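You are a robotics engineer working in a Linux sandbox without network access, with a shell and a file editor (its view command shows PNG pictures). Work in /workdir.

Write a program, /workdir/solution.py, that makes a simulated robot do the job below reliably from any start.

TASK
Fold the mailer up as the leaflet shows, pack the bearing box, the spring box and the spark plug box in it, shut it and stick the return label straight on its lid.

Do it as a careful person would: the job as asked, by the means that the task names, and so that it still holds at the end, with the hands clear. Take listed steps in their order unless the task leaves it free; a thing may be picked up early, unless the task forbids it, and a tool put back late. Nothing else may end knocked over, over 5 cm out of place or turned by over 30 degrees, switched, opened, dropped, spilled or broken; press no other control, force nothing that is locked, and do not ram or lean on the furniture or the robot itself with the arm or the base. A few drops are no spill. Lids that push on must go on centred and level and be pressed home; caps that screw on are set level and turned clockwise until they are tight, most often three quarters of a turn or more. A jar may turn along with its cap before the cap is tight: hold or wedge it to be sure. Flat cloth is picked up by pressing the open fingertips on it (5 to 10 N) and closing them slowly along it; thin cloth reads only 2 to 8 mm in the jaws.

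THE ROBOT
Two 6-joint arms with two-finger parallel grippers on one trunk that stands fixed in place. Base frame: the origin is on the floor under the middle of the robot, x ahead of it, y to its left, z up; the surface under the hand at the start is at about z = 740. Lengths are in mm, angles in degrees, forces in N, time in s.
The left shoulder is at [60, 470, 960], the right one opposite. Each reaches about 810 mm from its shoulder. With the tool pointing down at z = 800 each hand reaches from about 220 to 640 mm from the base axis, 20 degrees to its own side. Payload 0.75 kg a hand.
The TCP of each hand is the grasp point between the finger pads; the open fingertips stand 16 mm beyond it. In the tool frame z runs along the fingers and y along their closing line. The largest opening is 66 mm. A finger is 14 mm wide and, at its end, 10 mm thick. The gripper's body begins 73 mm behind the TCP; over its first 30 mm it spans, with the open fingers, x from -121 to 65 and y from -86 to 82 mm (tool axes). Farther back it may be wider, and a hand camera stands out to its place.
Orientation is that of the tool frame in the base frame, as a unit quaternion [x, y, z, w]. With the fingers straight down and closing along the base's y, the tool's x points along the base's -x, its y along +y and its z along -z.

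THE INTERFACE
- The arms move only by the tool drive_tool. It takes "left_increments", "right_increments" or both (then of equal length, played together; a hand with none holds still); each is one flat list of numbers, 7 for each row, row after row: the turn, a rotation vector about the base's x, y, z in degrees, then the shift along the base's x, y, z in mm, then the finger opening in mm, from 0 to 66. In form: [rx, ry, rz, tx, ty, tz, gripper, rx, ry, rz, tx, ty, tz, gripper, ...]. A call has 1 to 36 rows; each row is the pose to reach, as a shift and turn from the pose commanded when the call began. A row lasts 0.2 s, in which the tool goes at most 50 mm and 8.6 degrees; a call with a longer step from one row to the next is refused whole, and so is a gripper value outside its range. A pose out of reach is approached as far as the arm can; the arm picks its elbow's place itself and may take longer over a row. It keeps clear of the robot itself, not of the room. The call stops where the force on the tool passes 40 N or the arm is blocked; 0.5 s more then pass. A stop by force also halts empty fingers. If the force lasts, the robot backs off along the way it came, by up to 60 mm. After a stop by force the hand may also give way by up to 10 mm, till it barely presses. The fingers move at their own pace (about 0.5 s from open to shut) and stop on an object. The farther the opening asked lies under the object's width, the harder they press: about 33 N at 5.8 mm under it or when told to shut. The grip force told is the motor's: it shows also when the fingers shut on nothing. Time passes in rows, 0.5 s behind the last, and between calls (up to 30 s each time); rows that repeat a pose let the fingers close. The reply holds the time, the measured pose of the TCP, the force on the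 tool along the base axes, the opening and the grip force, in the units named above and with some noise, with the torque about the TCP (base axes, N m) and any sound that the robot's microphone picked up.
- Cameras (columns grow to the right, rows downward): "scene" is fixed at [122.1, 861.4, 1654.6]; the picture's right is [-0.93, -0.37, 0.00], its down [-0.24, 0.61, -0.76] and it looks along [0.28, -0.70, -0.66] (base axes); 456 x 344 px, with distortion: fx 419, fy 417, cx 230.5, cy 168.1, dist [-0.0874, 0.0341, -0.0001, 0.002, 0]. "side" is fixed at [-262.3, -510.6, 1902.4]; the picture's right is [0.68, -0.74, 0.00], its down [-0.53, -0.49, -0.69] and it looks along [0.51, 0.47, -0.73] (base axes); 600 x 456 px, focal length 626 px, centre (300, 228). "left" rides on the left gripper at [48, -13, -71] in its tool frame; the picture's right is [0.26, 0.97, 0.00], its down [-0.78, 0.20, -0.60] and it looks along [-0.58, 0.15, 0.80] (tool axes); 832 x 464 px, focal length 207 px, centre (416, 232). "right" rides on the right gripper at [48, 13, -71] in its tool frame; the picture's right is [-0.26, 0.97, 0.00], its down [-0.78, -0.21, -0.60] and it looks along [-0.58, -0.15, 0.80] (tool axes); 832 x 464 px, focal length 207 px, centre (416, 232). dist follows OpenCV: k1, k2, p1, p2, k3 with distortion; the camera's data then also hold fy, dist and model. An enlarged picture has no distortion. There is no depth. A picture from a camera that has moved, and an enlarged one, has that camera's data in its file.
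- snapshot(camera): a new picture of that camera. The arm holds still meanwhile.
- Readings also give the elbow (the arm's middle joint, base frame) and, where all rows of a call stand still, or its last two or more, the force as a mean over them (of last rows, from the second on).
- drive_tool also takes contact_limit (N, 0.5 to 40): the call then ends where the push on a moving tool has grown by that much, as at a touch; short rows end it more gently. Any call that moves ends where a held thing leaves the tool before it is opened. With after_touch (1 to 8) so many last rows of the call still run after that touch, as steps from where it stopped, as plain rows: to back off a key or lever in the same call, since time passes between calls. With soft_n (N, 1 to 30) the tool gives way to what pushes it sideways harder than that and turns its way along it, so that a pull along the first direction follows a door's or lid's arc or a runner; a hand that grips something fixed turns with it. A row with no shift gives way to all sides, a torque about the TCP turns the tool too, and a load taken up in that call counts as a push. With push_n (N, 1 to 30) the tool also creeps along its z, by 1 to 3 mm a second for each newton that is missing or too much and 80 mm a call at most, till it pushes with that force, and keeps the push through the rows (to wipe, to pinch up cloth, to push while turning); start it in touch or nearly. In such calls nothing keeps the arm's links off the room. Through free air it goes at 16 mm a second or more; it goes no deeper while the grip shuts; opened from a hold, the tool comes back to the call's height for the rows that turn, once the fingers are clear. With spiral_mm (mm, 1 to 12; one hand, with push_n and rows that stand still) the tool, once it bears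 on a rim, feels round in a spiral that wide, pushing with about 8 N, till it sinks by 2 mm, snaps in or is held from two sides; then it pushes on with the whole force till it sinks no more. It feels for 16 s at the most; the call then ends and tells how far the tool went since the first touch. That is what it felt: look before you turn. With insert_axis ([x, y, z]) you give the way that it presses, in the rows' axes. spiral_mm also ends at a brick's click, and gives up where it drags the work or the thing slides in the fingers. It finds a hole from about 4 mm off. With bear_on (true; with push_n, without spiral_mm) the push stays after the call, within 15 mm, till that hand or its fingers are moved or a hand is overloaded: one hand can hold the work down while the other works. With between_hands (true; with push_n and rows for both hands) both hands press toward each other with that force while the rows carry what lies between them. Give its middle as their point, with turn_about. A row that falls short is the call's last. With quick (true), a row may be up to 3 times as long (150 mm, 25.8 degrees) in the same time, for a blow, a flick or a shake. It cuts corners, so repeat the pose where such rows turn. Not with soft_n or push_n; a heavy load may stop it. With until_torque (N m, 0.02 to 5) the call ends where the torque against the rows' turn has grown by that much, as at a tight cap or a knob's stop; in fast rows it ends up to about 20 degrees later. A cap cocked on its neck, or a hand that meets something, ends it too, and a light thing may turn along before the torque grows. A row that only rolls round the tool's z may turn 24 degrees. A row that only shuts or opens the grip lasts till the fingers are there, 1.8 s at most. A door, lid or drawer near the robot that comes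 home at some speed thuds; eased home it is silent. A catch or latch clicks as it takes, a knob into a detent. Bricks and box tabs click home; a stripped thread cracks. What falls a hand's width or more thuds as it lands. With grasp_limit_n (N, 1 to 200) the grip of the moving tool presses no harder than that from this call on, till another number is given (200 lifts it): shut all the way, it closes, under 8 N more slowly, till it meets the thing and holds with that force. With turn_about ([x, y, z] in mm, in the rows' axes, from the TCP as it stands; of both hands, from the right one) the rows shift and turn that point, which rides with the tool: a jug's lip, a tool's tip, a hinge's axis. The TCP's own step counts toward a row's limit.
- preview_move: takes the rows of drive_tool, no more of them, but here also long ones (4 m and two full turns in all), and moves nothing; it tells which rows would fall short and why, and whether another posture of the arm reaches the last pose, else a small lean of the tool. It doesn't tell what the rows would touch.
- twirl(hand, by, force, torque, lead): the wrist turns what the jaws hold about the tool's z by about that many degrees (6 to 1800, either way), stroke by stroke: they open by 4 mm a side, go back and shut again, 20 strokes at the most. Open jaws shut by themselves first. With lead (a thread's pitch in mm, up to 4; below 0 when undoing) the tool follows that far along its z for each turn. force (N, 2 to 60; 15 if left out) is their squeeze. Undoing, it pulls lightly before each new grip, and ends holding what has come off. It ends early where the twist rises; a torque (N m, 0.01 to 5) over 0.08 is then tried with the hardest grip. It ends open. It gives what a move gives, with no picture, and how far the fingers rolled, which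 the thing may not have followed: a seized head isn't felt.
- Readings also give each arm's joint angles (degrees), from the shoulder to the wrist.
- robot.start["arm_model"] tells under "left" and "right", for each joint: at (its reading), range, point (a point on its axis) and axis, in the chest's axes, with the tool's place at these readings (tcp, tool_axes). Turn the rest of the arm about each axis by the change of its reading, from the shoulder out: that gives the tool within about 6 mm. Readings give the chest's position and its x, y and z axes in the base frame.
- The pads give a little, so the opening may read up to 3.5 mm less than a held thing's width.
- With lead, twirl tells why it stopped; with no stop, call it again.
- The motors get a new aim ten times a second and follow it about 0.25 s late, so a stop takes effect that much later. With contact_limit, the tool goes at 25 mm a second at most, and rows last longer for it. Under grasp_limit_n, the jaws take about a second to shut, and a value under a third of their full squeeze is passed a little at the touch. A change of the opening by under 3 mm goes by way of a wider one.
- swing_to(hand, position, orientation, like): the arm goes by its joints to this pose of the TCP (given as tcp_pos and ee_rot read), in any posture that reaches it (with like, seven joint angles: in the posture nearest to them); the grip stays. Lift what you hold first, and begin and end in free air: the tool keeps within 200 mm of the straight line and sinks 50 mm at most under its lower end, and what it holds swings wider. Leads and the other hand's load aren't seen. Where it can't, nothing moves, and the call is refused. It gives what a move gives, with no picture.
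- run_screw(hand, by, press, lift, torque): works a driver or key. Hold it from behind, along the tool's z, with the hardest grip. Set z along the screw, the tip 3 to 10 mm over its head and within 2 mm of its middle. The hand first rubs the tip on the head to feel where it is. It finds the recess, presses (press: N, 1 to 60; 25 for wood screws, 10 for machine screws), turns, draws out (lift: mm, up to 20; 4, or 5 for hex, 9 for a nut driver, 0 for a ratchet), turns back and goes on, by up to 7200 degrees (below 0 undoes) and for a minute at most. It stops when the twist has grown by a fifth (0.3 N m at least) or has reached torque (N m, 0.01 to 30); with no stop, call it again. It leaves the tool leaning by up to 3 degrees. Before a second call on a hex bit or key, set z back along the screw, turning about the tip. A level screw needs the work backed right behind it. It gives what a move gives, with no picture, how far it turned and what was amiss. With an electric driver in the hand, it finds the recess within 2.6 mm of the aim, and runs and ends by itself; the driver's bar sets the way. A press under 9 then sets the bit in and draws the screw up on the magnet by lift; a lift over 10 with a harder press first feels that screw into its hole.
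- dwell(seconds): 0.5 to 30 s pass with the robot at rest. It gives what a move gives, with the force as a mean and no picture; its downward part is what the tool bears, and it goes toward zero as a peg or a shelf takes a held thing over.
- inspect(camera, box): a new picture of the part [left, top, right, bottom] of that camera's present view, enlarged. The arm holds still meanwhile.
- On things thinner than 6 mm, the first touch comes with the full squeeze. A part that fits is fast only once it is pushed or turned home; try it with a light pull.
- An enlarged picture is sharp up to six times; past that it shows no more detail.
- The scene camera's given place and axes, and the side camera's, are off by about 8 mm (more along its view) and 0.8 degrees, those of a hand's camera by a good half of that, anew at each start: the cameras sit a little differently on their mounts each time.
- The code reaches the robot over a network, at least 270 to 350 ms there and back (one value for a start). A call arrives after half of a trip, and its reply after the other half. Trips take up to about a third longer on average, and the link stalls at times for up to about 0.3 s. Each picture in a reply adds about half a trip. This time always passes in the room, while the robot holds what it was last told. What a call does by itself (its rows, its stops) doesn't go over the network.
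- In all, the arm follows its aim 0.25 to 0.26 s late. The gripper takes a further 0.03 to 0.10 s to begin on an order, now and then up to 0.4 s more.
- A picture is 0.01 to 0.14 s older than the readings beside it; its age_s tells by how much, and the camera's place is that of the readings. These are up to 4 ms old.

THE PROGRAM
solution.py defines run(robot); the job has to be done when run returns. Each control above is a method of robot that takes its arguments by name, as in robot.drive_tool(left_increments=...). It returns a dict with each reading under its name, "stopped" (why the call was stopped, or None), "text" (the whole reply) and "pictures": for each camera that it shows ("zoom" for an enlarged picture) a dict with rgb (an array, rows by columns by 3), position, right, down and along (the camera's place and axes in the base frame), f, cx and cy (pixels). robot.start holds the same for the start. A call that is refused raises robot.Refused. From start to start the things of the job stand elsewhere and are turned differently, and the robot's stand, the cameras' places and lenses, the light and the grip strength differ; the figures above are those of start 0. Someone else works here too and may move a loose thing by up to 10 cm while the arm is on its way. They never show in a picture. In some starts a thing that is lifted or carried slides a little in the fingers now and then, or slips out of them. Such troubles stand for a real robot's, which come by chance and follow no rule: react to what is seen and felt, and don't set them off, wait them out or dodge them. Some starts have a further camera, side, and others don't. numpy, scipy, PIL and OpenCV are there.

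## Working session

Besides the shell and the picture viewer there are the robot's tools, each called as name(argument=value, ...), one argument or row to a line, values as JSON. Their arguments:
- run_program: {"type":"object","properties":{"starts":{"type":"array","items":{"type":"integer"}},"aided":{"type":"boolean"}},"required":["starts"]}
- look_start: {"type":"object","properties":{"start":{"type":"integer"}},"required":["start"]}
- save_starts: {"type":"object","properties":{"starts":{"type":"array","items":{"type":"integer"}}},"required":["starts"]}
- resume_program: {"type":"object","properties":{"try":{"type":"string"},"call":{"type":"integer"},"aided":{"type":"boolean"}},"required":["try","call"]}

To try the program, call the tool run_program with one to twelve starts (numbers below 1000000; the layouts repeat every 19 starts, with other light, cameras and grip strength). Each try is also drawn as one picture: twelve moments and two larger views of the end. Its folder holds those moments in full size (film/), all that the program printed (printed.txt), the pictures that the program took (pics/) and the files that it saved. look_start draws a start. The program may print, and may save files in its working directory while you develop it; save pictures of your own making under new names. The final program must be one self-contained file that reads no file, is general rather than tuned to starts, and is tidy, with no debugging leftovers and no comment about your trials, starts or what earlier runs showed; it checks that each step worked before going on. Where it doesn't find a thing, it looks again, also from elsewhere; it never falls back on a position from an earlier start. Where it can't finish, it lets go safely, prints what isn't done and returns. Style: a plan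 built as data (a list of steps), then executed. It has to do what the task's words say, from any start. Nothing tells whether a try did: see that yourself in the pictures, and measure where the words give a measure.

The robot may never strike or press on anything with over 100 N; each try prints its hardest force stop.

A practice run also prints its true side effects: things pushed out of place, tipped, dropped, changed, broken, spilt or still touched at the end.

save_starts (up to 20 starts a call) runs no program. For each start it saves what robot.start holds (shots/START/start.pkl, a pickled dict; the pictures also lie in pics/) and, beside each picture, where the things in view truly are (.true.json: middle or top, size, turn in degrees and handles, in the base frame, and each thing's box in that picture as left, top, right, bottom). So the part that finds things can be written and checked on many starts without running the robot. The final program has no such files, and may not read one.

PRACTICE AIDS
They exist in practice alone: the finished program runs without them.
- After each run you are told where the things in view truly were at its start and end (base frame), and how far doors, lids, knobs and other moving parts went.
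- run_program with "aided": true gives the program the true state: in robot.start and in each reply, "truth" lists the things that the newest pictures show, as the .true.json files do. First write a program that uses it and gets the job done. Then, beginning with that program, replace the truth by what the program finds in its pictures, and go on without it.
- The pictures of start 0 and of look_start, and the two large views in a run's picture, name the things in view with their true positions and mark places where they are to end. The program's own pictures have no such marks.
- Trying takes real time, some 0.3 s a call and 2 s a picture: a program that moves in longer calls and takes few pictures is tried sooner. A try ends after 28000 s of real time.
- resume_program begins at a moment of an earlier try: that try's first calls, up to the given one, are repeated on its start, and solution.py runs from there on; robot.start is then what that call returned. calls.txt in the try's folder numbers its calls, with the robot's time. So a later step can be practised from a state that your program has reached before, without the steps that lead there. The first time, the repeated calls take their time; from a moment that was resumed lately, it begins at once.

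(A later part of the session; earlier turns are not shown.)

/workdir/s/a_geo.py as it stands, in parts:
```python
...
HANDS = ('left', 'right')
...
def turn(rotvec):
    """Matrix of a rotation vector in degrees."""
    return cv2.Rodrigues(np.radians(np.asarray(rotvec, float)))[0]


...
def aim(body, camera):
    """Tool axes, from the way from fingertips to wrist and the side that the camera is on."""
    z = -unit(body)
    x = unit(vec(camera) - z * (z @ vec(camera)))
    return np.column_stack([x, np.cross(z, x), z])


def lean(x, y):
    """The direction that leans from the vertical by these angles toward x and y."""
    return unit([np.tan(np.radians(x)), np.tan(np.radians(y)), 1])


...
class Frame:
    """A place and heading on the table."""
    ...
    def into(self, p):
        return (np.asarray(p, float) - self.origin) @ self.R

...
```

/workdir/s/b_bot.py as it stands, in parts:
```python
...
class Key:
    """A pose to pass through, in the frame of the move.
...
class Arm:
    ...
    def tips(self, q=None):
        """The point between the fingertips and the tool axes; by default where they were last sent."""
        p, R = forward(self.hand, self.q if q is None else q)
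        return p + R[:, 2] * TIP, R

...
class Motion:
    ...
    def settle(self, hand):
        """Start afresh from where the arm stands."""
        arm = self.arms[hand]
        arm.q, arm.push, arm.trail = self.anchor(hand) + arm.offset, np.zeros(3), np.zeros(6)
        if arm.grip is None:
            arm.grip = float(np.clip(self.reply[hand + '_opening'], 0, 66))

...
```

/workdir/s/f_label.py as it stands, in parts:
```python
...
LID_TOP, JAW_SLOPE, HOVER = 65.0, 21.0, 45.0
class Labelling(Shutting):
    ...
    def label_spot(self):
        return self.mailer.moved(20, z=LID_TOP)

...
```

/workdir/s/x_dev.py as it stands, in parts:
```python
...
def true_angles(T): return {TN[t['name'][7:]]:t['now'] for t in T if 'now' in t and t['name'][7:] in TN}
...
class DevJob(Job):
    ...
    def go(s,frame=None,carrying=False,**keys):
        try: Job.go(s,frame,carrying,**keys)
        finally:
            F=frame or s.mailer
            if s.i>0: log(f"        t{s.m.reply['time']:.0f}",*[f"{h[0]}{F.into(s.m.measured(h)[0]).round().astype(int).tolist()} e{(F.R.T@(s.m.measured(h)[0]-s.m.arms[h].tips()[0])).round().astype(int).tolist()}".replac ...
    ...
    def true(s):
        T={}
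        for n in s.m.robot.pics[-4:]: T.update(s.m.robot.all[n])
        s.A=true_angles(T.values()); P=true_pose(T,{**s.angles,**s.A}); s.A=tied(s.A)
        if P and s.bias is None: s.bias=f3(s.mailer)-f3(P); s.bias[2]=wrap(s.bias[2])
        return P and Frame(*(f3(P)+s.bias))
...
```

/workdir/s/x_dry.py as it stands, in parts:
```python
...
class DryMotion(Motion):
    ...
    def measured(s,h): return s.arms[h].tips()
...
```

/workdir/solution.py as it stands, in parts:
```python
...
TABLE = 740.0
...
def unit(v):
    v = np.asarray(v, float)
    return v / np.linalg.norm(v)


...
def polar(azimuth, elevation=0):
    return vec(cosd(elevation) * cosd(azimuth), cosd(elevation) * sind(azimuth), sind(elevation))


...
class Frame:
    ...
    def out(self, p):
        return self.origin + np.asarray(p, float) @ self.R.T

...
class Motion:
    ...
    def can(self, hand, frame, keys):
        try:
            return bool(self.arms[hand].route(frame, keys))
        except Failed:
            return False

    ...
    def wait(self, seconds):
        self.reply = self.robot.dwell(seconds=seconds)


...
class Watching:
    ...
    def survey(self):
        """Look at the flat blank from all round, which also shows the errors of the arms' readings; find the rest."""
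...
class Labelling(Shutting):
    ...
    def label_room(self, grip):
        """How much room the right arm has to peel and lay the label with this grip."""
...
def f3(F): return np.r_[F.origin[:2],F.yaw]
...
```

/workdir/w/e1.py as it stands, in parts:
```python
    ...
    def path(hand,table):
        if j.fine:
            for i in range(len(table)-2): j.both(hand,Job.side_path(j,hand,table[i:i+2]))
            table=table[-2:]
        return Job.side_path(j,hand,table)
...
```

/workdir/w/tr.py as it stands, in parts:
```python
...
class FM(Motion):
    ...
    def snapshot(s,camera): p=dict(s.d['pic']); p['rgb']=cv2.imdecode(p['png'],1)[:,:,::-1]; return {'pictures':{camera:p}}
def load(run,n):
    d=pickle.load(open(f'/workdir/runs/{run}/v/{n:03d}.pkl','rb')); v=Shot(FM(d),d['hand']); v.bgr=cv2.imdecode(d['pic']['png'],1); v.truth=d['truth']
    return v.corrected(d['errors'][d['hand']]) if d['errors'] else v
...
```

View /tmp/a.png

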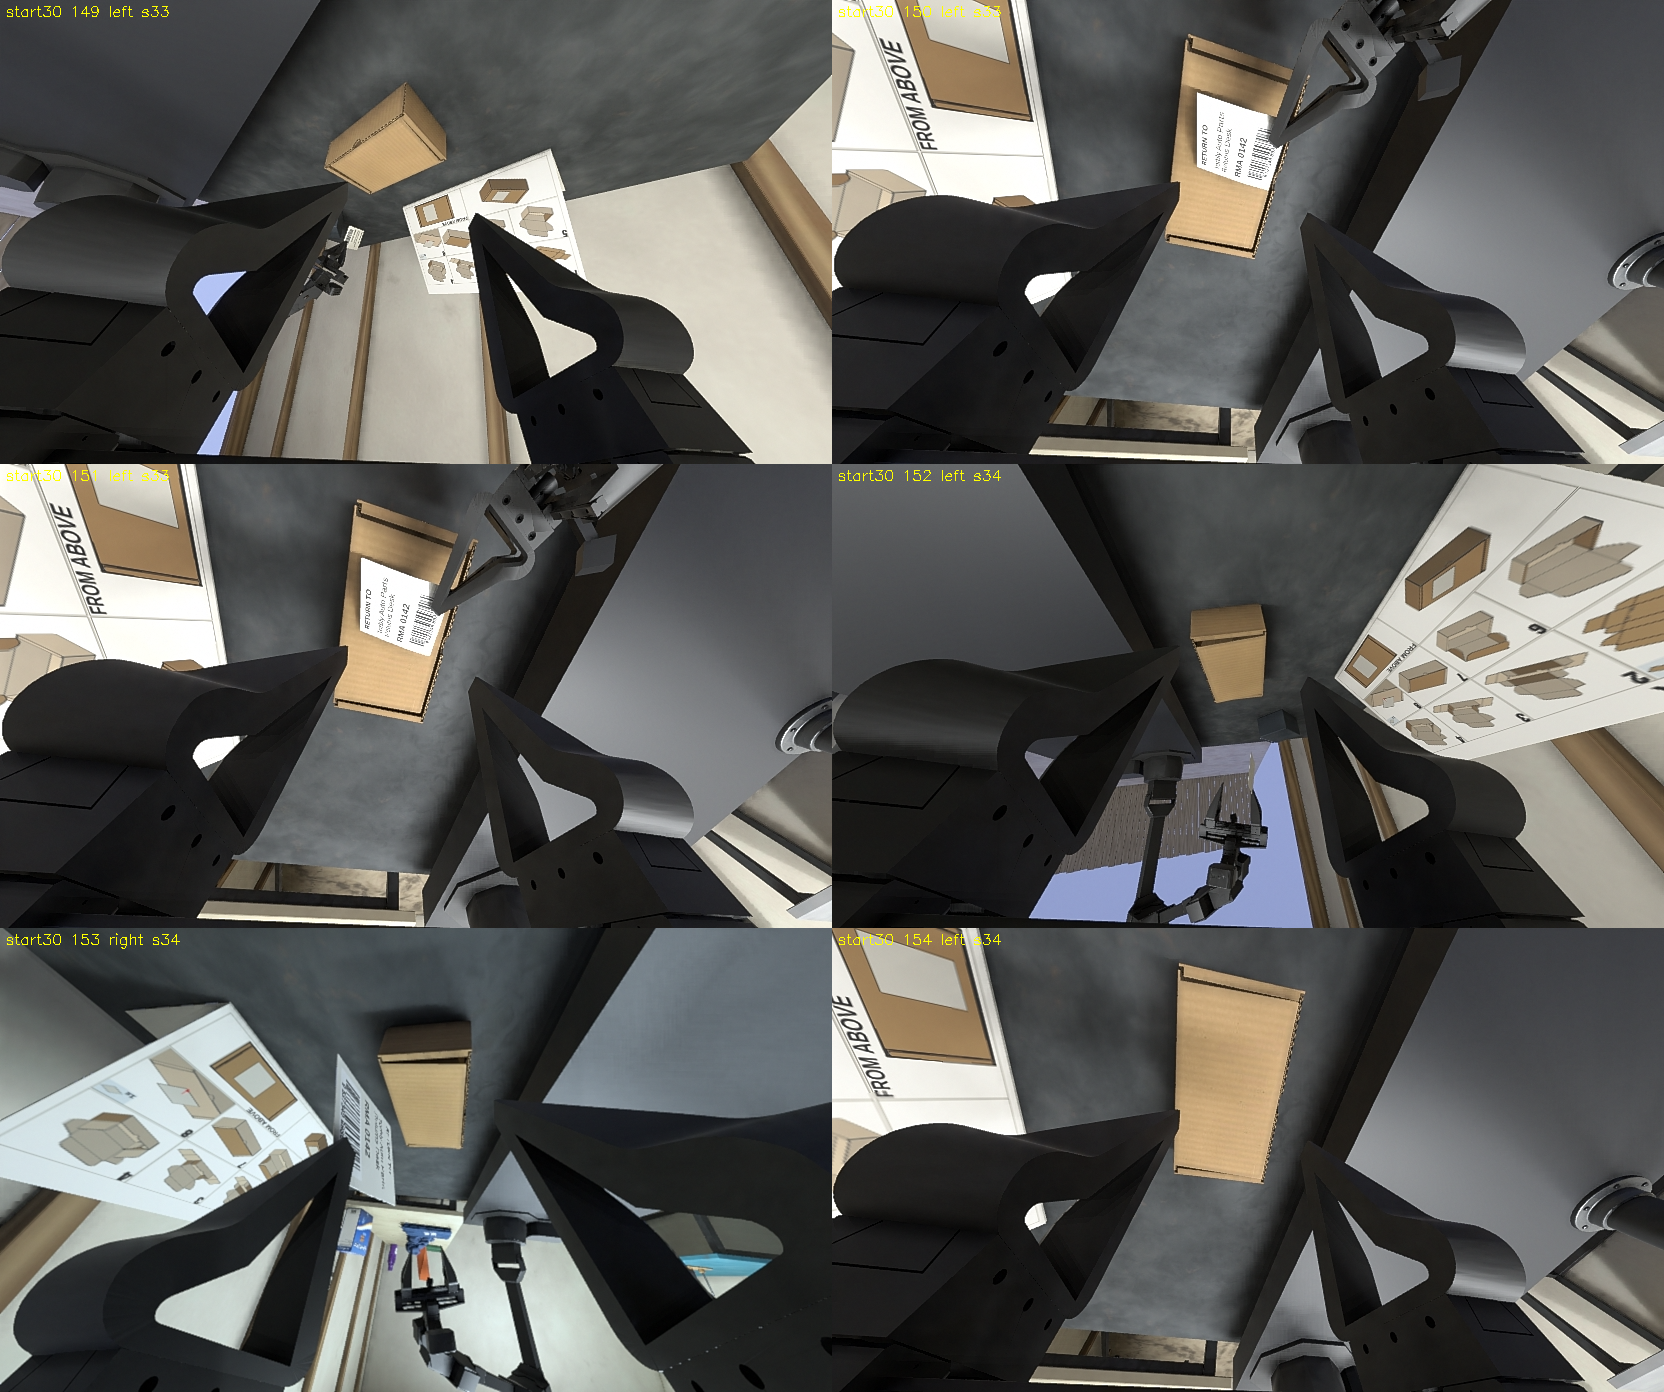

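```bash
cd /workdir; for k in 20 21 24 26 29; do echo "--- $k"; sed -n '/== 33/,/== 34/p' runs/070_start$k/log.txt | tail -12; done; tail -45 runs/070_start30/calls.txt | cut -c1-160; grep -n "stopped" runs/070_start30/log.txt; cat w/mk.py
```

```text
--- 20
    label 138 [0.3 1.4 0.4] [598.0, -316.0, 815.0] -78.0 0 place [ 596.5 -314.4  -77.9]
        t1623 r[16,-26,4] e[0,1,4] F13
        t1628 r[16,-22,90] e[0,0,0] F10
        t1635 r[17,-28,46] e[1,-1,1] F6
        t1641 l[353,28,944] e[2,0,1] g66 F9
    label 139 [2.9 0.5 1.2] [363.0, -3.0, 836.0] -88.0 31 place [364.2   2.4 -91.9]
        t1652 l[-59,12,72] e[1,2,2] F3
        t1655 r[16,-27,12] e[0,-1,0] F7
        t1657 l[2,20,3] e[2,-2,1] F12
        t1661 r[42,-38,20] e[-1,0,0] g9 F8
        t1664 r[50,-42,94] e[0,0,-1] g9 F8 l[-61,11,60] e[-1,1,0] F8
== 34 t1664 press the label down
--- 21
        t1730 r[15,-28,45] e[-1,-1,0] F6
        t1735 l[351,27,945] e[0,1,1] g66 F8
    label 143 [-1.2  1.7  2.7] [363.0, 3.0, 835.0] -87.0 31 place [363.6   0.8 -91.5]
        t1739 r[15,-27,47] e[-1,0,2] F7
        t1740 l[351,26,945] e[0,-1,1] g66 F7
    label 144 [ 1.3 -0.3 -0.4] [361.0, 0.0, 836.0] -90.0 31 place [363.6   0.8 -91.5]
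        t1751 l[-60,11,71] e[0,1,1] F3
        t1754 r[17,-26,11] e[1,0,-1] F6
        t1757 l[1,20,5] e[1,-2,3] F15
        t1760 r[42,-37,21] e[-1,1,2] g10 F8
        t1763 r[50,-42,95] e[0,1,0] g10 F8 l[-59,9,60] e[1,-1,0] F8
== 34 t1763 press the label down
--- 24
    label 169 [-1.   1.2  0.5] [440.0, -383.0, 815.0] -73.0 0 place [ 439.9 -376.5  -72.2]
        t1975 r[16,-27,4] e[0,0,4] F14
        t1980 r[16,-22,90] e[0,0,0] F9
        t1988 r[14,-29,47] e[-2,-2,2] F7
        t1995 l[358,29,949] e[-1,0,-1] g66 F7
    label 170 [-1.6 -2.2 -0.3] [371.0, 1.0, 842.0] -90.0 23 place [369.6   6.1 -91.6]
        t2007 l[-60,10,70] e[0,0,0] F4
        t2009 r[16,-26,14] e[0,0,2] F7
        t2012 l[-1,20,3] e[-1,-2,1] F16
        t2016 r[42,-38,22] e[-1,1,2] g10 F8
        t2018 r[49,-42,94] e[-1,1,0] g10 F8 l[-59,9,58] e[1,-1,-2] F9
== 34 t2018 press the label down
--- 26
    label 155 [-0.9  0.2  0.2] [500.0, -309.0, 815.0] -90.0 0 place [ 496.8 -312.4  -89.9]
        t1802 r[15,-27,4] e[-1,0,4] F19
        t1807 r[15,-22,89] e[-1,0,-1] F8
        t1815 r[16,-27,46] e[0,0,1] F6
        t1821 l[349,27,945] e[2,-2,1] g66 F7
    label 156 [1.  3.2 0.5] [362.0, 3.0, 833.0] -88.0 31 place [359.8   3.2 -89.9]
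        t1832 l[-60,10,71] e[0,0,1] F4
        t1835 r[16,-26,12] e[0,0,0] F6
        t1838 l[-1,21,4] e[-1,-1,2] F17
        t1841 r[42,-39,20] e[-1,-1,1] g10 F7
        t1844 r[49,-42,94] e[-1,1,0] g10 F7 l[-58,11,59] e[2,1,-1] F9
== 34 t1844 press the label down
--- 29
    label 140 [-2.9  1.9  0.3] [602.0, -296.0, 815.0] -93.0 0 place [ 606.9 -293.5  -93.5]
        t1712 r[14,-26,4] e[-2,1,4] F12
        t1717 r[15,-22,90] e[-1,0,0] F7
        t1724 r[15,-28,48] e[-1,-1,3] F5
        t1730 l[354,26,945] e[-1,0,1] g66 F8
    label 141 [-0.8 -1.1 -1.1] [362.0, -3.0, 841.0] -88.0 25 place [367.3   0.4 -90.3]
        t1741 l[-59,11,71] e[1,1,1] F5
        t1744 r[16,-26,12] e[0,0,0] F7
        t1747 l[1,22,4] e[1,0,2] F16
        t1750 r[42,-39,20] e[-1,0,1] g10 F7
        t1753 r[50,-43,92] e[0,0,-2] g10 F7 l[-59,12,59] e[1,2,-1] F9
== 34 t1753 press the label down
566 1745.2 s drive_tool
567 1750.0 s drive_tool
568 1751.0 s swing_to
569 1752.1 s swing_to
570 1756.3 s drive_tool
571 1757.7 s dwell
572 1758.1 s snapshot
573 1762.8 s drive_tool
574 1764.2 s dwell
575 1764.6 s snapshot
576 1769.2 s drive_tool
577 1770.4 s drive_tool
578 1775.8 s drive_tool
579 1777.1 s dwell
580 1777.5 s snapshot
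581 1779.5 s drive_tool
582 1780.7 s drive_tool
583 1782.0 s dwell
584 1782.4 s snapshot
585 1787.7 s drive_tool
586 1792.2 s drive_tool
587 1794.8 s drive_tool
588 1797.7 s drive_tool
589 1801.3 s drive_tool
590 1803.6 s drive_tool
591 1810.8 s drive_tool
592 1812.1 s dwell
593 1812.5 s snapshot
594 1813.1 s snapshot
595 1819.0 s drive_tool
596 1823.8 s drive_tool
597 1825.2 s dwell
598 1825.5 s snapshot
599 1830.7 s drive_tool
600 1835.2 s drive_tool
601 1836.6 s dwell
602 1837.0 s snapshot
603 1837.7 s snapshot
604 1843.5 s drive_tool
605 1848.0 s drive_tool
606 1849.4 s dwell
607 1849.7 s snapshot
608 1855.8 s drive_tool
609 1856.2 s snapshot
610 1856.8 s snapshot
306:      t1624 stopped in row 30 (left hand): the held thing left the tool; the commanded pose is now the measured one
314:      t1668 stopped in row 27 (left hand): the held thing left the tool; the commanded pose is now the measured one
331:      t1750 stopped in row 19 (right hand): the held thing left the tool; the commanded pose is now the measured one
import sys,pickle,glob,os
# usage: mk.py FROM TO TRUTH [run_start]   (FROM -1: from the start)
fr,to,tr=map(int,sys.argv[1:4]); head=f'FROM,TO,TRUTH={fr},{to},{tr}\n'
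if len(sys.argv)>4:
    d='/workdir/runs/'+sys.argv[4]; t=pickle.load(open(f'{d}/state{fr}.pkl','rb'))['time']
    c=min([(abs(float(l.split()[1])-t),int(l.split()[0])) for l in open(d+'/calls.txt') if l[0].isdigit()])[1]
    head+=f'RESUME={os.path.basename(d)!r}\n'; print('resume',os.path.basename(d),c)
parts=sorted(glob.glob('/workdir/s/[a-w]_*.py'))+['/workdir/s/x_dev.py']
parts+=sys.argv[5:]
open('/workdir/solution.py','w').write(head+''.join(open(p).read() for p in parts))
```

```bash
cd /workdir; cat > w/e71.py <<'EOF'

def experiment(j,plan):
    j.i=35
    j.m.arms['right'].grip=0; j.m.arms['left'].grip=66
    for h in HANDS: j.m.settle(h)
    key,spot=j.label_key,j.label_spot(); print('grip',j.label_grip)
    p,R=j.m.arms['right'].tips(); k=key((0,0,HOVER)); M=R@k.R.T; yaw=np.degrees(np.arctan2(M[1,0],M[0,0]))
    o=p-turn(Z*yaw)@k.p; aimed=Frame(o[0],o[1],yaw,spot.origin[2]); print('aimed',spot.into(aimed.origin),yaw-spot.yaw)
    def pr(tag):
        r=j.m.robot.snapshot(camera='scene'); T={t['name']:t for t in r['truth']}; L=T.get('return label',{}); m=T.get('mailer',{}); A=true_angles(r['truth'])
        print(tag,'label',L.get('centre'),L.get('yaw'),L.get('tilt'),'mailer',m.get('centre'),m.get('yaw'),m.get('tilt'),'lid',A.get('lid'),A.get('back'),
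              *[f"{h[0]}{spot.into(j.m.measured(h)[0])} e{spot.R.T@(j.m.measured(h)[0]-j.m.arms[h].tips()[0])} F{spot.R.T@j.m.reply[h+'_force']}" for h in HANDS])
    pr('start'); print([t for t in j.m.robot.new.values() if 'label' in t['name']])
    j.go(spot, True, left=[Key((-60, 10, 70), aim(lean(-30, 0), -X), 0, swing=True)])
    j.go(aimed, True, right=[key((0, 3, 28), rows=3), key((0, 1, 12), rows=6)]); pr('low')
    j.go(spot, left=[Key((0, 22, 20)), Key((0, 22, 2), rows=3), Key(push=-Z * 8, rows=3)]); pr('pin')
    j.m.robot.snapshot(camera='right')
    j.go(aimed, right=[key((0, 1, 16), 10, rows=3)]); pr('open')
    j.m.robot.snapshot(camera='right')
    j.go(aimed, right=[key((0, 1, 16), 10, 10, rows=5)]); pr('back10')
    j.m.robot.snapshot(camera='right')
    j.go(aimed, right=[key((0, 1, 12), 10, 21, rows=3)]); pr('back21')
    j.go(aimed, right=[key((0, 1, 8), 10, 32, rows=3)]); pr('back32')
    j.m.robot.snapshot(camera='right')
    j.go(aimed, right=[key((0, 1, 8), 10, 60, rows=6)]); pr('back60')
    j.m.robot.snapshot(camera='right')
EOF
python3 w/mk.py 34 99 0 070_start30 w/e71.py
```

```text
resume 070_start30 590
```

resume_program(
  try="070_start30",
  call=584,
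  aided=true,
)

```text
start 30: the program crashed; ended at 1802 s after 18 calls; force stops 0; side effects: return label is still touched; picture: runs/071_start30/film.png
truly, at the start (base frame, mm): mailer middle [246.0, -76.0, 741.0], turned -119.0 degrees; bearing box middle [331.0, 279.0, 749.0], turned 108.0 degrees; mailer inside top [249.0, -78.0, 743.0], turned -119.0 degrees; spring box middle [352.0, 372.0, 749.0], turned -70.0 degrees; spark plug box middle [444.0, 228.0, 751.0], turned 161.0 degrees; return label middle [454.0, -435.0, 815.0], turned -50.0 degrees; mailer left inner wall middle [346.0, 102.0, 741.0], turned to 0.0 degrees (shut 90.0, open 0.0); mailer back wall middle [323.0, -119.0, 741.0], turned to -0.0 degrees (shut 90.0, open 0.0); mailer lid middle [398.0, -161.0, 741.0], turned to -0.0 degrees (shut 90.0, open 0.0); mailer left wall top middle [329.0, 73.0, 741.0], turned to 0.0 degrees (shut 90.0, open 0.0); mailer left back ear middle [383.0, -9.0, 741.0], turned to 0.0 degrees (shut 90.0, open 0.0); mailer left lid wing middle [455.0, -61.0, 741.0], turned to 0.0 degrees (shut 90.0, open 0.0); mailer right back ear middle [260.0, -227.0, 741.0], turned to 0.0 degrees (shut 90.0, open 0.0); mailer left outer wall middle [312.0, 42.0, 741.0], turned to -0.0 degrees (shut 90.0, open 0.0); mailer right lid wing middle [342.0, -262.0, 741.0], turned to 0.0 degrees (shut 90.0, open 0.0); mailer tuck flap middle [470.0, -201.0, 741.0], turned to -0.0 degrees (shut 90.0, open 0.0)
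truly, at the end (base frame, mm): mailer middle [374.0, -35.0, 741.0], turned -74.0 degrees; bearing box middle [368.0, 68.0, 752.0], turned -179.0 degrees; mailer inside top [378.0, -33.0, 743.0], turned -74.0 degrees; spring box middle [371.0, -21.0, 752.0], turned -1.0 degrees; spark plug box middle [370.0, 17.0, 754.0], turned 179.0 degrees; return label middle [277.0, 168.0, 794.0], turned -73.0 degrees; mailer back wall middle [442.0, -15.0, 770.0], turned to 62.5 degrees (shut 90.0, open 0.0); mailer lid middle [481.0, -4.0, 846.0], turned to -0.1 degrees (shut 90.0, open 0.0); mailer left back ear middle [407.0, 105.0, 768.0], turned to -1.3 degrees (shut 90.0, open 0.0); mailer left inner wall middle [317.0, 161.0, 742.0], turned to 0.1 degrees (shut 90.0, open 0.0); mailer left wall top middle [327.0, 128.0, 741.0], turned to -0.0 degrees (shut 90.0, open 0.0); mailer left lid wing middle [448.0, 107.0, 847.0], turned to 0.7 degrees (shut 90.0, open 0.0); mailer left outer wall middle [336.0, 95.0, 741.0], turned to 0.0 degrees (shut 90.0, open 0.0); mailer left front ear middle [256.0, 61.0, 742.0], turned to 0.0 degrees (shut 90.0, open 0.0); mailer front wall middle [290.0, -59.0, 742.0], turned to 0.1 degrees (shut 90.0, open 0.0); mailer tuck flap middle [517.0, 7.0, 920.0], turned to 0.2 degrees (shut 90.0, open 0.0)
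truly, parts that move: mailer left inner wall turns from 90 (shut) to 0 (open) degrees: 0 at the start, 0 to 0.2 on the way, 0.1 at the end; mailer back wall turns from 90 (shut) to 0 (open) degrees: -0 at the start, -0 to 137.5 on the way, 62.5 at the end; mailer lid turns from 90 (shut) to 0 (open) degrees: -0 at the start, -0.9 to 10.3 on the way, -0.1 at the end; mailer left wall top turns from 90 (shut) to 0 (open) degrees: 0 at the start, -0.2 to 0 on the way, -0 at the end; mailer left back ear turns from 90 (shut) to 0 (open) degrees: 0 at the start, -4.1 to 0.3 on the way, -1.3 at the end; mailer left lid wing turns from 90 (shut) to 0 (open) degrees: 0 at the start, 0 to 4.8 on the way, 0.7 at the end; mailer right back ear turns from 90 (shut) to 0 (open) degrees: 0 at the start, -4.1 to 0.3 on the way, -0.8 at the end; mailer left outer wall turns from 90 (shut) to 0 (open) degrees: -0 at the start, -0 to 0.2 on the way, 0 at the end
grip (65, -1)
aimed [-193.   -86.7    0. ] 3.1196218183693247
start label [278.0, 195.0, 901.0] -89.0 2 mailer [374.0, -35.0, 741.0] -74.0 0 lid 0.3 68.9 l[-25.1 -12.5 139.1] e[ 0.2  0.2 -0.1] F[2.4 2.  0.3] r[-175.7 -112.7   97.1] e[-0.1  0.1  0.1] F[-0.2  1.4 -1.8]
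[{'name': 'return label', 'centre': [278.0, 195.0, 901.0], 'size': [70.0, 80.0, 0.0], 'yaw': -89.0, 'tilt': 2, 'foot_top_z': [897.0, 904.0]}]
low label [279.0, 193.0, 804.0] -82.0 31 mailer [374.0, -35.0, 741.0] -74.0 0 lid 0.3 68.9 l[-58.8  10.6  72.4] e[1.2 0.6 2.4] F[2.9 3.6 0.1] r[-176.1 -109.2   15.3] e[-0.5  2.6  3.3] F[ 6.  -0.   3.2]
pin label [280.0, 193.0, 802.0] -82.0 31 mailer [374.0, -35.0, 741.0] -74.0 0 lid -0.1 63.3 l[-1.2 21.7 -1.8] e[-1.2 -0.3 -3.8] F[0.3 2.9 8. ] r[-176.  -109.3   12.9] e[-0.4  2.5  0.9] F[ 2.6  3.  -0.1]
open label [277.0, 182.0, 787.0] -72.0 54 mailer [374.0, -35.0, 741.0] -74.0 0 lid -0.1 62.9 l[-2.3 21.6 -5. ] e[-2.3 -0.4 -7. ] F[-1.5  0.1  5.2] r[-173.5 -108.2    9.9] e[ 2.1  3.6 -6.1] F[-10.3   6.6 -10.4]
back10 label [276.0, 173.0, 791.0] -72.0 54 mailer [374.0, -35.0, 741.0] -74.0 0 lid -0.1 62.7 l[-2.8 21.1 -6.7] e[-2.8 -0.9 -8.7] F[-1.3  0.6  4.4] r[-164.1 -109.1   13.7] e[ 2.9  6.2 -5.9] F[-11.8   8.6  -9.2]
Traceback (most recent call last):
  File "solution.py", line 1920, in run
    if 'experiment' in globals(): j.i=FROM; return experiment(j,plan)
                                                   ~~~~~~~~~~^^^^^^^^
  File "solution.py", line 1958, in experiment
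    j.go(aimed, right=[key((0, 1, 12), 10, 21, rows=3)]); pr('back21')
    ~~~~^^^^^^^^^^^^^^^^^^^^^^^^^^^^^^^^^^^^^^^^^^^^^^^^
  File "solution.py", line 1871, in go
    try: Job.go(s,frame,carrying,**keys)
         ~~~~~~^^^^^^^^^^^^^^^^^^^^^^^^^
  File "solution.py", line 914, in go
    self.m.go(frame or self.mailer, keys, carrying)
    ~~~~~~~~~^^^^^^^^^^^^^^^^^^^^^^^^^^^^^^^^^^^^^^
  File "solution.py", line 473, in go
    self.play(routes, carrying)
    ~~~~~~~~~^^^^^^^^^^^^^^^^^^
  File "solution.py", line 492, in play
    raise Failed(why)
<run_path>.Failed: right hand out of reach, approached as far as the arm can: row 3 (row 3: the arm would meet the robot's body; short by 5.0 mm and 0.0 degrees)
```

```bash
cd /workdir; cat w/lay.py | head -30; python3 - <<'EOF'
import sys; sys.path.insert(0,'w')
import json,glob
for k in range(19):
    T={}
    for f in glob.glob(f'shots/{k}/pics/*.true.json'):
        d=json.load(open(f)); d=d if isinstance(d,list) else d.get('things',d)
        for t in d: T[t['name']]=t
    print(k,[(T[n]['centre'][:2],T[n]['yaw']) for n in ('mailer','return label') if n in T])
EOF
```

```text
import json,glob,numpy as np
def layout(k):
    T={}
    for f in glob.glob(f'/workdir/shots/{k}/pics/*.true.json'):
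        d=json.load(open(f))
        for t in (d if isinstance(d,list) else d.get('things',d.get('truth',[]))): T[t['name']]=t
    return T
if __name__=='__main__':
  for k in range(19):
    T=layout(k)
    print(k,*[f"{s}({T[n]['centre'][0]:.0f},{T[n]['centre'][1]:.0f},{T[n]['yaw']:.0f})" for s,n in (('M','mailer'),('b','bearing box'),('g','spring box'),('y','spark plug box'),('L','return label'),('F','mailer leaflet')) if n in T])
  print([n for n in T if not n.startswith('mailer ')])
0 [([374.0, -22.0], -84.0), ([554.0, -312.0], -120.0)]
1 [([310.0, 23.0], -80.0), ([598.0, -316.0], -78.0)]
2 [([342.0, -66.0], -107.0), ([635.0, -400.0], -129.0)]
3 [([281.0, 66.0], -81.0), ([402.0, -305.0], -61.0)]
4 [([346.0, 52.0], -113.0), ([436.0, -357.0], -66.0)]
5 [([465.0, 20.0], 106.0), ([440.0, -383.0], -73.0)]
6 [([350.0, 54.0], -74.0), ([469.0, -239.0], -91.0)]
7 [([341.0, -58.0], -72.0), ([500.0, -309.0], -90.0)]
8 [([330.0, 39.0], -86.0), ([451.0, -312.0], -82.0)]
9 [([279.0, 47.0], -91.0), ([451.0, -361.0], -86.0)]
10 [([357.0, -96.0], -59.0), ([602.0, -296.0], -93.0)]
11 [([246.0, -76.0], -119.0), ([454.0, -435.0], -50.0)]
12 [([317.0, 3.0], -93.0), ([517.0, -401.0], -120.0)]
13 [([329.0, 16.0], -89.0), ([452.0, -254.0], -103.0)]
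14 [([368.0, 41.0], -100.0), ([590.0, -357.0], -81.0)]
15 [([443.0, -13.0], 72.0), ([596.0, -289.0], -100.0)]
16 [([350.0, -137.0], -94.0), ([480.0, -356.0], -91.0)]
17 [([353.0, 51.0], -76.0), ([576.0, -278.0], -108.0)]
18 [([283.0, -32.0], -73.0), ([314.0, -453.0], -83.0)]
```

```bash
cd /workdir; cat > w/e72.py <<'EOF'

VAR={0:(0,0,'shear'),1:(7,0,'shear'),2:(0,30,'shear'),3:(7,30,'shear'),4:(7,30,'low'),6:(7,30,'steep'),7:(7,30,'-y'),8:(7,30,'roll+'),9:(7,30,'roll-'),12:(7,30,'twist'),13:(0,30,'low'),14:(7,30,'up')}
def experiment(j,plan):
    global JAW_SLOPE
    d,T,mode=VAR[int(os.getcwd().split('start')[-1])]; print(d,T,mode)
    j.i=0; j.survey(); j.i=35
    ys=np.arange(-30,220,5); y=min(ys,key=lambda y:abs(j.mailer.out((0,y,0))[0]-420)); c=j.mailer.out((0,y,0))
    spot=Frame(c[0],c[1],-90,TABLE+3)
    j.label_grip=max(itertools.product((65,),(-1,1)),key=j.label_room); key=j.label_key
    for g in sorted(itertools.product(range(0,76,5),(-1,1)),key=lambda g:abs(g[0]-65)+(g[1]>0)):
        j.label_grip=g
        if j.m.can('right',j.label,[key((0,0,30),66,60,swing=True),key(),key(Z*90)]) and j.label_room(g)>-3: break
    print('grip',j.label_grip,'spot',f3(spot))
    j.go(j.label, right=[key((0, 0, 0), 26, 60,swing=True)])
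    j.go(j.label, right=[key((0, d, 0), 26, 30), key((0, d-3, 0), 26, rows=4), key((0,d,0),rows=5), key((0,d,0),rows=2)])
    j.go(j.label, True, right=[key((0, d, 8), rows=3), key((0, 3+d, 25), rows=5), key((0, 8+d, 50), rows=6), key((0, 5+d, 90), rows=6)])
    if T: j.m.wait(T)
    def pr(tag,snap=False):
        s=''
        if snap:
            r=j.m.robot.snapshot(camera='right'); T={t['name']:t for t in r['truth']}; L=T.get('return label',{}); m=T.get('mailer',{})
            s=f"label {spot.into(L['centre']).round() if L else ''} {L.get('yaw')} {L.get('tilt')} mailer {m.get('centre')}"
        print(tag,f"e{spot.R.T@(j.m.measured('right')[0]-j.m.arms['right'].tips()[0])} F{spot.R.T@j.m.reply['right_force']}",s)
    JAW_SLOPE=40.0; z=34 if mode in('shear','-y','twist','up') else 15
    j.go(spot,True,right=[key((0,d,100),swing=True),key((0,d,z+15)),key((0,d,z),rows=4)],left=[Key((-60, 10, 110), aim(lean(-30, 0), -X), 0, swing=True)]); pr('low',1)
    j.go(spot, left=[Key((-5, 18, 30)), Key((-5, 18, 2), rows=4), Key(push=-Z * 24, rows=4),Key(push=-Z * 24, rows=3)]); pr('pin',1)
    j.go(spot, right=[key((0,d,z+4),10,rows=3),Key(rows=2)]); pr('open',1)
    k=key((0,d,z+4),10); way=polar(j.label_grip[0]-90); R=k.R
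    if mode=='-y': way=-Y
    if mode=='up': way=unit(way+Z)
    if mode=='steep': JAW_SLOPE=70.0; R=key().R
    if mode[:4]=='roll': R=R@turn(Z*(25 if mode[4]=='+' else -25))
    if mode=='twist': R=turn(Z*25)@R
    if R is not k.R: j.go(spot,right=[Key(k.p,R,rows=8)]); pr('turned',1)
    for s in (4,8,12,16,20,25,30,40):
        j.go(spot,right=[Key(k.p+way*s,rows=2)]); pr(s,s in(12,20,40))
EOF
python3 w/mk.py -1 99 0 > /dev/null; cat w/e72.py >> solution.py
```

```text
(no output)
```

run_program(
  starts=[0,1,2,3,4,6,7,8,9,12,13,14],
  aided=true,
)

```text
start 0: the program ran to its end; ended at 143 s after 65 calls; force stops 0; side effects: return label is still touched; picture: runs/072_start0/film.png
truly, at the start (base frame, mm): mailer middle [374.0, -22.0, 741.0], turned -84.0 degrees; bearing box middle [595.0, 392.0, 749.0], turned -48.0 degrees; mailer inside top [378.0, -21.0, 743.0], turned -84.0 degrees; spring box middle [424.0, 280.0, 749.0], turned 48.0 degrees; spark plug box middle [605.0, 232.0, 751.0], turned 101.0 degrees; return label middle [554.0, -312.0, 815.0], turned -120.0 degrees; mailer front wall middle [287.0, -30.0, 741.0], turned to 0.0 degrees (shut 90.0, open 0.0); mailer right outer wall middle [388.0, -156.0, 741.0], turned to -0.0 degrees (shut 90.0, open 0.0); mailer right front ear middle [300.0, -155.0, 741.0], turned to -0.0 degrees (shut 90.0, open 0.0); mailer right wall top middle [391.0, -191.0, 741.0], turned to 0.0 degrees (shut 90.0, open 0.0); mailer back wall middle [462.0, -13.0, 741.0], turned to -0.0 degrees (shut 90.0, open 0.0); mailer right back ear middle [473.0, -138.0, 741.0], turned to 0.0 degrees (shut 90.0, open 0.0); mailer right inner wall middle [394.0, -225.0, 741.0], turned to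 0.0 degrees (shut 90.0, open 0.0); mailer left front ear middle [276.0, 94.0, 741.0], turned to -0.0 degrees (shut 90.0, open 0.0); mailer left outer wall middle [361.0, 113.0, 741.0], turned to -0.0 degrees (shut 90.0, open 0.0); mailer left back ear middle [448.0, 111.0, 741.0], turned to 0.0 degrees (shut 90.0, open 0.0)
truly, at the end (base frame, mm): mailer middle [374.0, -22.0, 742.0], turned -84.0 degrees; bearing box middle [595.0, 392.0, 749.0], turned -48.0 degrees; mailer inside top [378.0, -21.0, 743.0], turned -84.0 degrees; spring box middle [424.0, 280.0, 749.0], turned 48.0 degrees; spark plug box middle [605.0, 232.0, 751.0], turned 101.0 degrees; return label middle [424.0, -23.0, 760.0], turned -85.0 degrees; mailer back wall middle [462.0, -13.0, 741.0], turned to 0.0 degrees (shut 90.0, open 0.0); mailer right outer wall middle [387.0, -156.0, 742.0], turned to 0.0 degrees (shut 90.0, open 0.0); mailer lid middle [547.0, -5.0, 742.0], turned to 0.0 degrees (shut 90.0, open 0.0); mailer front wall middle [286.0, -30.0, 742.0], turned to -0.0 degrees (shut 90.0, open 0.0); mailer left back ear middle [448.0, 111.0, 741.0], turned to 0.0 degrees (shut 90.0, open 0.0); mailer right front ear middle [300.0, -155.0, 742.0], turned to -0.0 degrees (shut 90.0, open 0.0); mailer right back ear middle [472.0, -138.0, 741.0], turned to 0.0 degrees (shut 90.0, open 0.0); mailer right wall top middle [391.0, -191.0, 742.0], turned to -0.0 degrees (shut 90.0, open 0.0); mailer left outer wall middle [360.0, 113.0, 742.0], turned to 0.0 degrees (shut 90.0, open 0.0); mailer left lid wing middle [536.0, 110.0, 742.0], turned to 0.0 degrees (shut 90.0, open 0.0)
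truly, parts that move: mailer front wall turns from 90 (shut) to 0 (open) degrees: 0 at the start, 0 to 0 on the way, -0 at the end; mailer right outer wall turns from 90 (shut) to 0 (open) degrees: -0 at the start, -0 to -0 on the way, 0 at the end; mailer right front ear turns from 90 (shut) to 0 (open) degrees: -0 at the start, -0 to -0 on the way, -0 at the end; mailer right wall top turns from 90 (shut) to 0 (open) degrees: 0 at the start, 0 to 0 on the way, -0 at the end; mailer back wall turns from 90 (shut) to 0 (open) degrees: -0 at the start, -0 to -0 on the way, 0 at the end; mailer right back ear turns from 90 (shut) to 0 (open) degrees: 0 at the start, 0 to 0 on the way, 0 at the end; mailer right inner wall turns from 90 (shut) to 0 (open) degrees: 0 at the start, 0 to 0 on the way, 0 at the end; mailer left front ear turns from 90 (shut) to 0 (open) degrees: -0 at the start, -0 to -0 on the way, -0 at the end
0 0 shear
grip (65, -1) spot [422.3 -15.1 -90. ]
low e[-2.3 -2.4  0.8] F[ 4.  -3.7  4.2] label [-0.  5. 24.] -82.0 37 mailer [374.0, -22.0, 741.0]
pin e[-2.5 -0.9  0.2] F[ 3.1 -1.7  2.6] label [ 5.  4. 24.] -85.0 48 mailer [374.0, -22.0, 742.0]
open e[-2.4  0.2  1.3] F[-4.2  3.8 -5.3] label [ 5.  5. 26.] -85.0 39 mailer [374.0, -22.0, 742.0]
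4 e[-0.7 -0.1  0.8] F[-5.4  4.1 -4.2] 
8 e[-0.5  0.   0.7] F[-6.2  5.  -4.8] 
12 e[-1.1 -0.   0.8] F[-5.1  3.6 -4. ] label [ 8.  3. 21.] -85.0 32 mailer [374.0, -22.0, 742.0]
16 e[-1.  -0.5  1.1] F[-5.9  4.6 -5.1] 
20 e[-1.   0.2  0.6] F[-4.5  4.1 -4.3] label [ 8.  2. 18.] -85.0 31 mailer [374.0, -22.0, 742.0]
25 e[-0.5 -0.  -0.1] F[-4.6  2.9 -4.7] 
30 e[-0.6 -0.2  1.1] F[-4.4  3.2 -5.2] 
40 e[-1.3  0.5  0.9] F[-4.3  3.7 -4.1] label [ 8.  2. 17.] -85.0 29 mailer [374.0, -22.0, 742.0]

start 1: the program ran to its end; ended at 132 s after 65 calls; force stops 0; side effects: return label is still touched; picture: runs/072_start1/film.png
truly, at the start (base frame, mm): mailer middle [310.0, 23.0, 741.0], turned -80.0 degrees; bearing box middle [428.0, 274.0, 749.0], turned -46.0 degrees; mailer inside top [314.0, 24.0, 743.0], turned -80.0 degrees; spring box middle [553.0, 358.0, 749.0], turned 2.0 degrees; spark plug box middle [565.0, 244.0, 751.0], turned 173.0 degrees; return label middle [598.0, -316.0, 815.0], turned -78.0 degrees; mailer right outer wall middle [332.0, -110.0, 741.0], turned to -0.0 degrees (shut 90.0, open 0.0); mailer right wall top middle [338.0, -145.0, 741.0], turned to 0.0 degrees (shut 90.0, open 0.0); mailer right back ear middle [416.0, -86.0, 741.0], turned to 0.0 degrees (shut 90.0, open 0.0); mailer left back ear middle [375.0, 160.0, 741.0], turned to 0.0 degrees (shut 90.0, open 0.0); mailer right inner wall middle [344.0, -178.0, 741.0], turned to 0.0 degrees (shut 90.0, open 0.0); mailer right front ear middle [245.0, -115.0, 741.0], turned to -0.0 degrees (shut 90.0, open 0.0); mailer left lid wing middle [463.0, 165.0, 741.0], turned to 0.0 degrees (shut 90.0, open 0.0); mailer left inner wall middle [276.0, 224.0,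 741.0], turned to 0.0 degrees (shut 90.0, open 0.0); mailer left wall top middle [282.0, 190.0, 741.0], turned to 0.0 degrees (shut 90.0, open 0.0); mailer left outer wall middle [288.0, 156.0, 741.0], turned to -0.0 degrees (shut 90.0, open 0.0)
truly, at the end (base frame, mm): mailer middle [310.0, 23.0, 742.0], turned -80.0 degrees; bearing box middle [428.0, 274.0, 749.0], turned -46.0 degrees; mailer inside top [314.0, 24.0, 743.0], turned -80.0 degrees; spring box middle [553.0, 358.0, 749.0], turned 2.0 degrees; spark plug box middle [565.0, 244.0, 751.0], turned 173.0 degrees; return label middle [412.0, 32.0, 755.0], turned -84.0 degrees; mailer back wall middle [397.0, 38.0, 741.0], turned to -0.0 degrees (shut 90.0, open 0.0); mailer lid middle [482.0, 52.0, 741.0], turned to 0.1 degrees (shut 90.0, open 0.0); mailer right back ear middle [416.0, -86.0, 742.0], turned to 0.1 degrees (shut 90.0, open 0.0); mailer right outer wall middle [332.0, -110.0, 742.0], turned to -0.0 degrees (shut 90.0, open 0.0); mailer left lid wing middle [463.0, 166.0, 742.0], turned to 0.3 degrees (shut 90.0, open 0.0); mailer left back ear middle [375.0, 161.0, 742.0], turned to 0.1 degrees (shut 90.0, open 0.0); mailer tuck flap middle [564.0, 66.0, 742.0], turned to -0.0 degrees (shut 90.0, open 0.0); mailer right lid wing middle [501.0, -62.0, 742.0], turned to 0.3 degrees (shut 90.0, open 0.0); mailer right wall top middle [338.0, -145.0, 742.0], turned to -0.0 degrees (shut 90.0, open 0.0); mailer front wall middle [223.0, 8.0, 742.0], turned to -0.0 degrees (shut 90.0, open 0.0)
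truly, parts that move: mailer right outer wall turns from 90 (shut) to 0 (open) degrees: -0 at the start, -0 to -0 on the way, -0 at the end; mailer right wall top turns from 90 (shut) to 0 (open) degrees: 0 at the start, 0 to 0 on the way, -0 at the end; mailer right back ear turns from 90 (shut) to 0 (open) degrees: 0 at the start, 0 to 0.1 on the way, 0.1 at the end; mailer left back ear turns from 90 (shut) to 0 (open) degrees: 0 at the start, 0 to 0.1 on the way, 0.1 at the end; mailer right inner wall turns from 90 (shut) to 0 (open) degrees: 0 at the start, 0 to 0 on the way, 0 at the end; mailer right front ear turns from 90 (shut) to 0 (open) degrees: -0 at the start, -0 to -0 on the way, -0 at the end; mailer left lid wing turns from 90 (shut) to 0 (open) degrees: 0 at the start, 0 to 0.3 on the way, 0.3 at the end; mailer left inner wall turns from 90 (shut) to 0 (open) degrees: 0 at the start, 0 to 0 on the way, 0 at the end
7 0 shear
grip (65, -1) spot [419.1  42.1 -90. ]
low e[-1.9 -1.3  0.1] F[ 4.1 -2.2  3.2] label [ 3. -2. 25.] -83.0 33 mailer [310.0, 23.0, 741.0]
pin e[-2.1 -0.7 -0.9] F[ 3.4 -1.9  2.8] label [ 7. -4. 24.] -84.0 49 mailer [310.0, 23.0, 742.0]
open e[-2.4 -1.3  0.6] F[-5.2  3.9 -6.2] label [ 6. -4. 27.] -84.0 40 mailer [310.0, 23.0, 742.0]
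4 e[-1.4 -0.7 -0.2] F[-6.4  4.4 -5. ] 
8 e[-0.7  1.4 -0. ] F[-7.   3.8 -4.8] 
12 e[-1.2  0.8 -0.2] F[-6.5  4.  -5.2] label [ 9. -6. 21.] -84.0 29 mailer [310.0, 23.0, 742.0]
16 e[-1.3  0.3 -0.8] F[-6.5  3.3 -4.8] 
20 e[-1.   0.7  0.2] F[-6.5  4.4 -4.2] label [ 9. -6. 19.] -84.0 24 mailer [310.0, 23.0, 742.0]
25 e[-1.2 -0.1  0.1] F[-8.1  4.8 -4.5] 
30 e[-1.2 -0.3 -0.7] F[-7.   4.3 -5. ] 
40 e[-0.9  0.6 -0.7] F[-6.3  4.9 -5. ] label [10. -7. 12.] -84.0 21 mailer [310.0, 23.0, 742.0]

start 2: the program ran to its end; ended at 169 s after 66 calls; force stops 0; side effects: return label is still touched; picture: runs/072_start2/film.png
truly, at the start (base frame, mm): mailer middle [342.0, -66.0, 741.0], turned -107.0 degrees; bearing box middle [541.0, 364.0, 749.0], turned -149.0 degrees; mailer inside top [346.0, -67.0, 743.0], turned -107.0 degrees; spring box middle [575.0, 189.0, 749.0], turned -44.0 degrees; spark plug box middle [460.0, 235.0, 751.0], turned 104.0 degrees; return label middle [635.0, -400.0, 815.0], turned -129.0 degrees; mailer right outer wall middle [303.0, -195.0, 741.0], turned to -0.0 degrees (shut 90.0, open 0.0); mailer back wall middle [426.0, -91.0, 741.0], turned to -0.0 degrees (shut 90.0, open 0.0); mailer right back ear middle [389.0, -210.0, 741.0], turned to 0.0 degrees (shut 90.0, open 0.0); mailer front wall middle [258.0, -41.0, 741.0], turned to 0.0 degrees (shut 90.0, open 0.0); mailer right wall top middle [293.0, -229.0, 741.0], turned to 0.0 degrees (shut 90.0, open 0.0); mailer right front ear middle [223.0, -161.0, 741.0], turned to -0.0 degrees (shut 90.0, open 0.0); mailer left front ear middle [294.0, 79.0, 741.0], turned to -0.0 degrees (shut 90.0, open 0.0); mailer left inner wall middle [400.0, 130.0, 741.0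], turned to 0.0 degrees (shut 90.0, open 0.0); mailer left wall top middle [390.0, 97.0, 741.0], turned to 0.0 degrees (shut 90.0, open 0.0); mailer right inner wall middle [284.0, -261.0, 741.0], turned to 0.0 degrees (shut 90.0, open 0.0)
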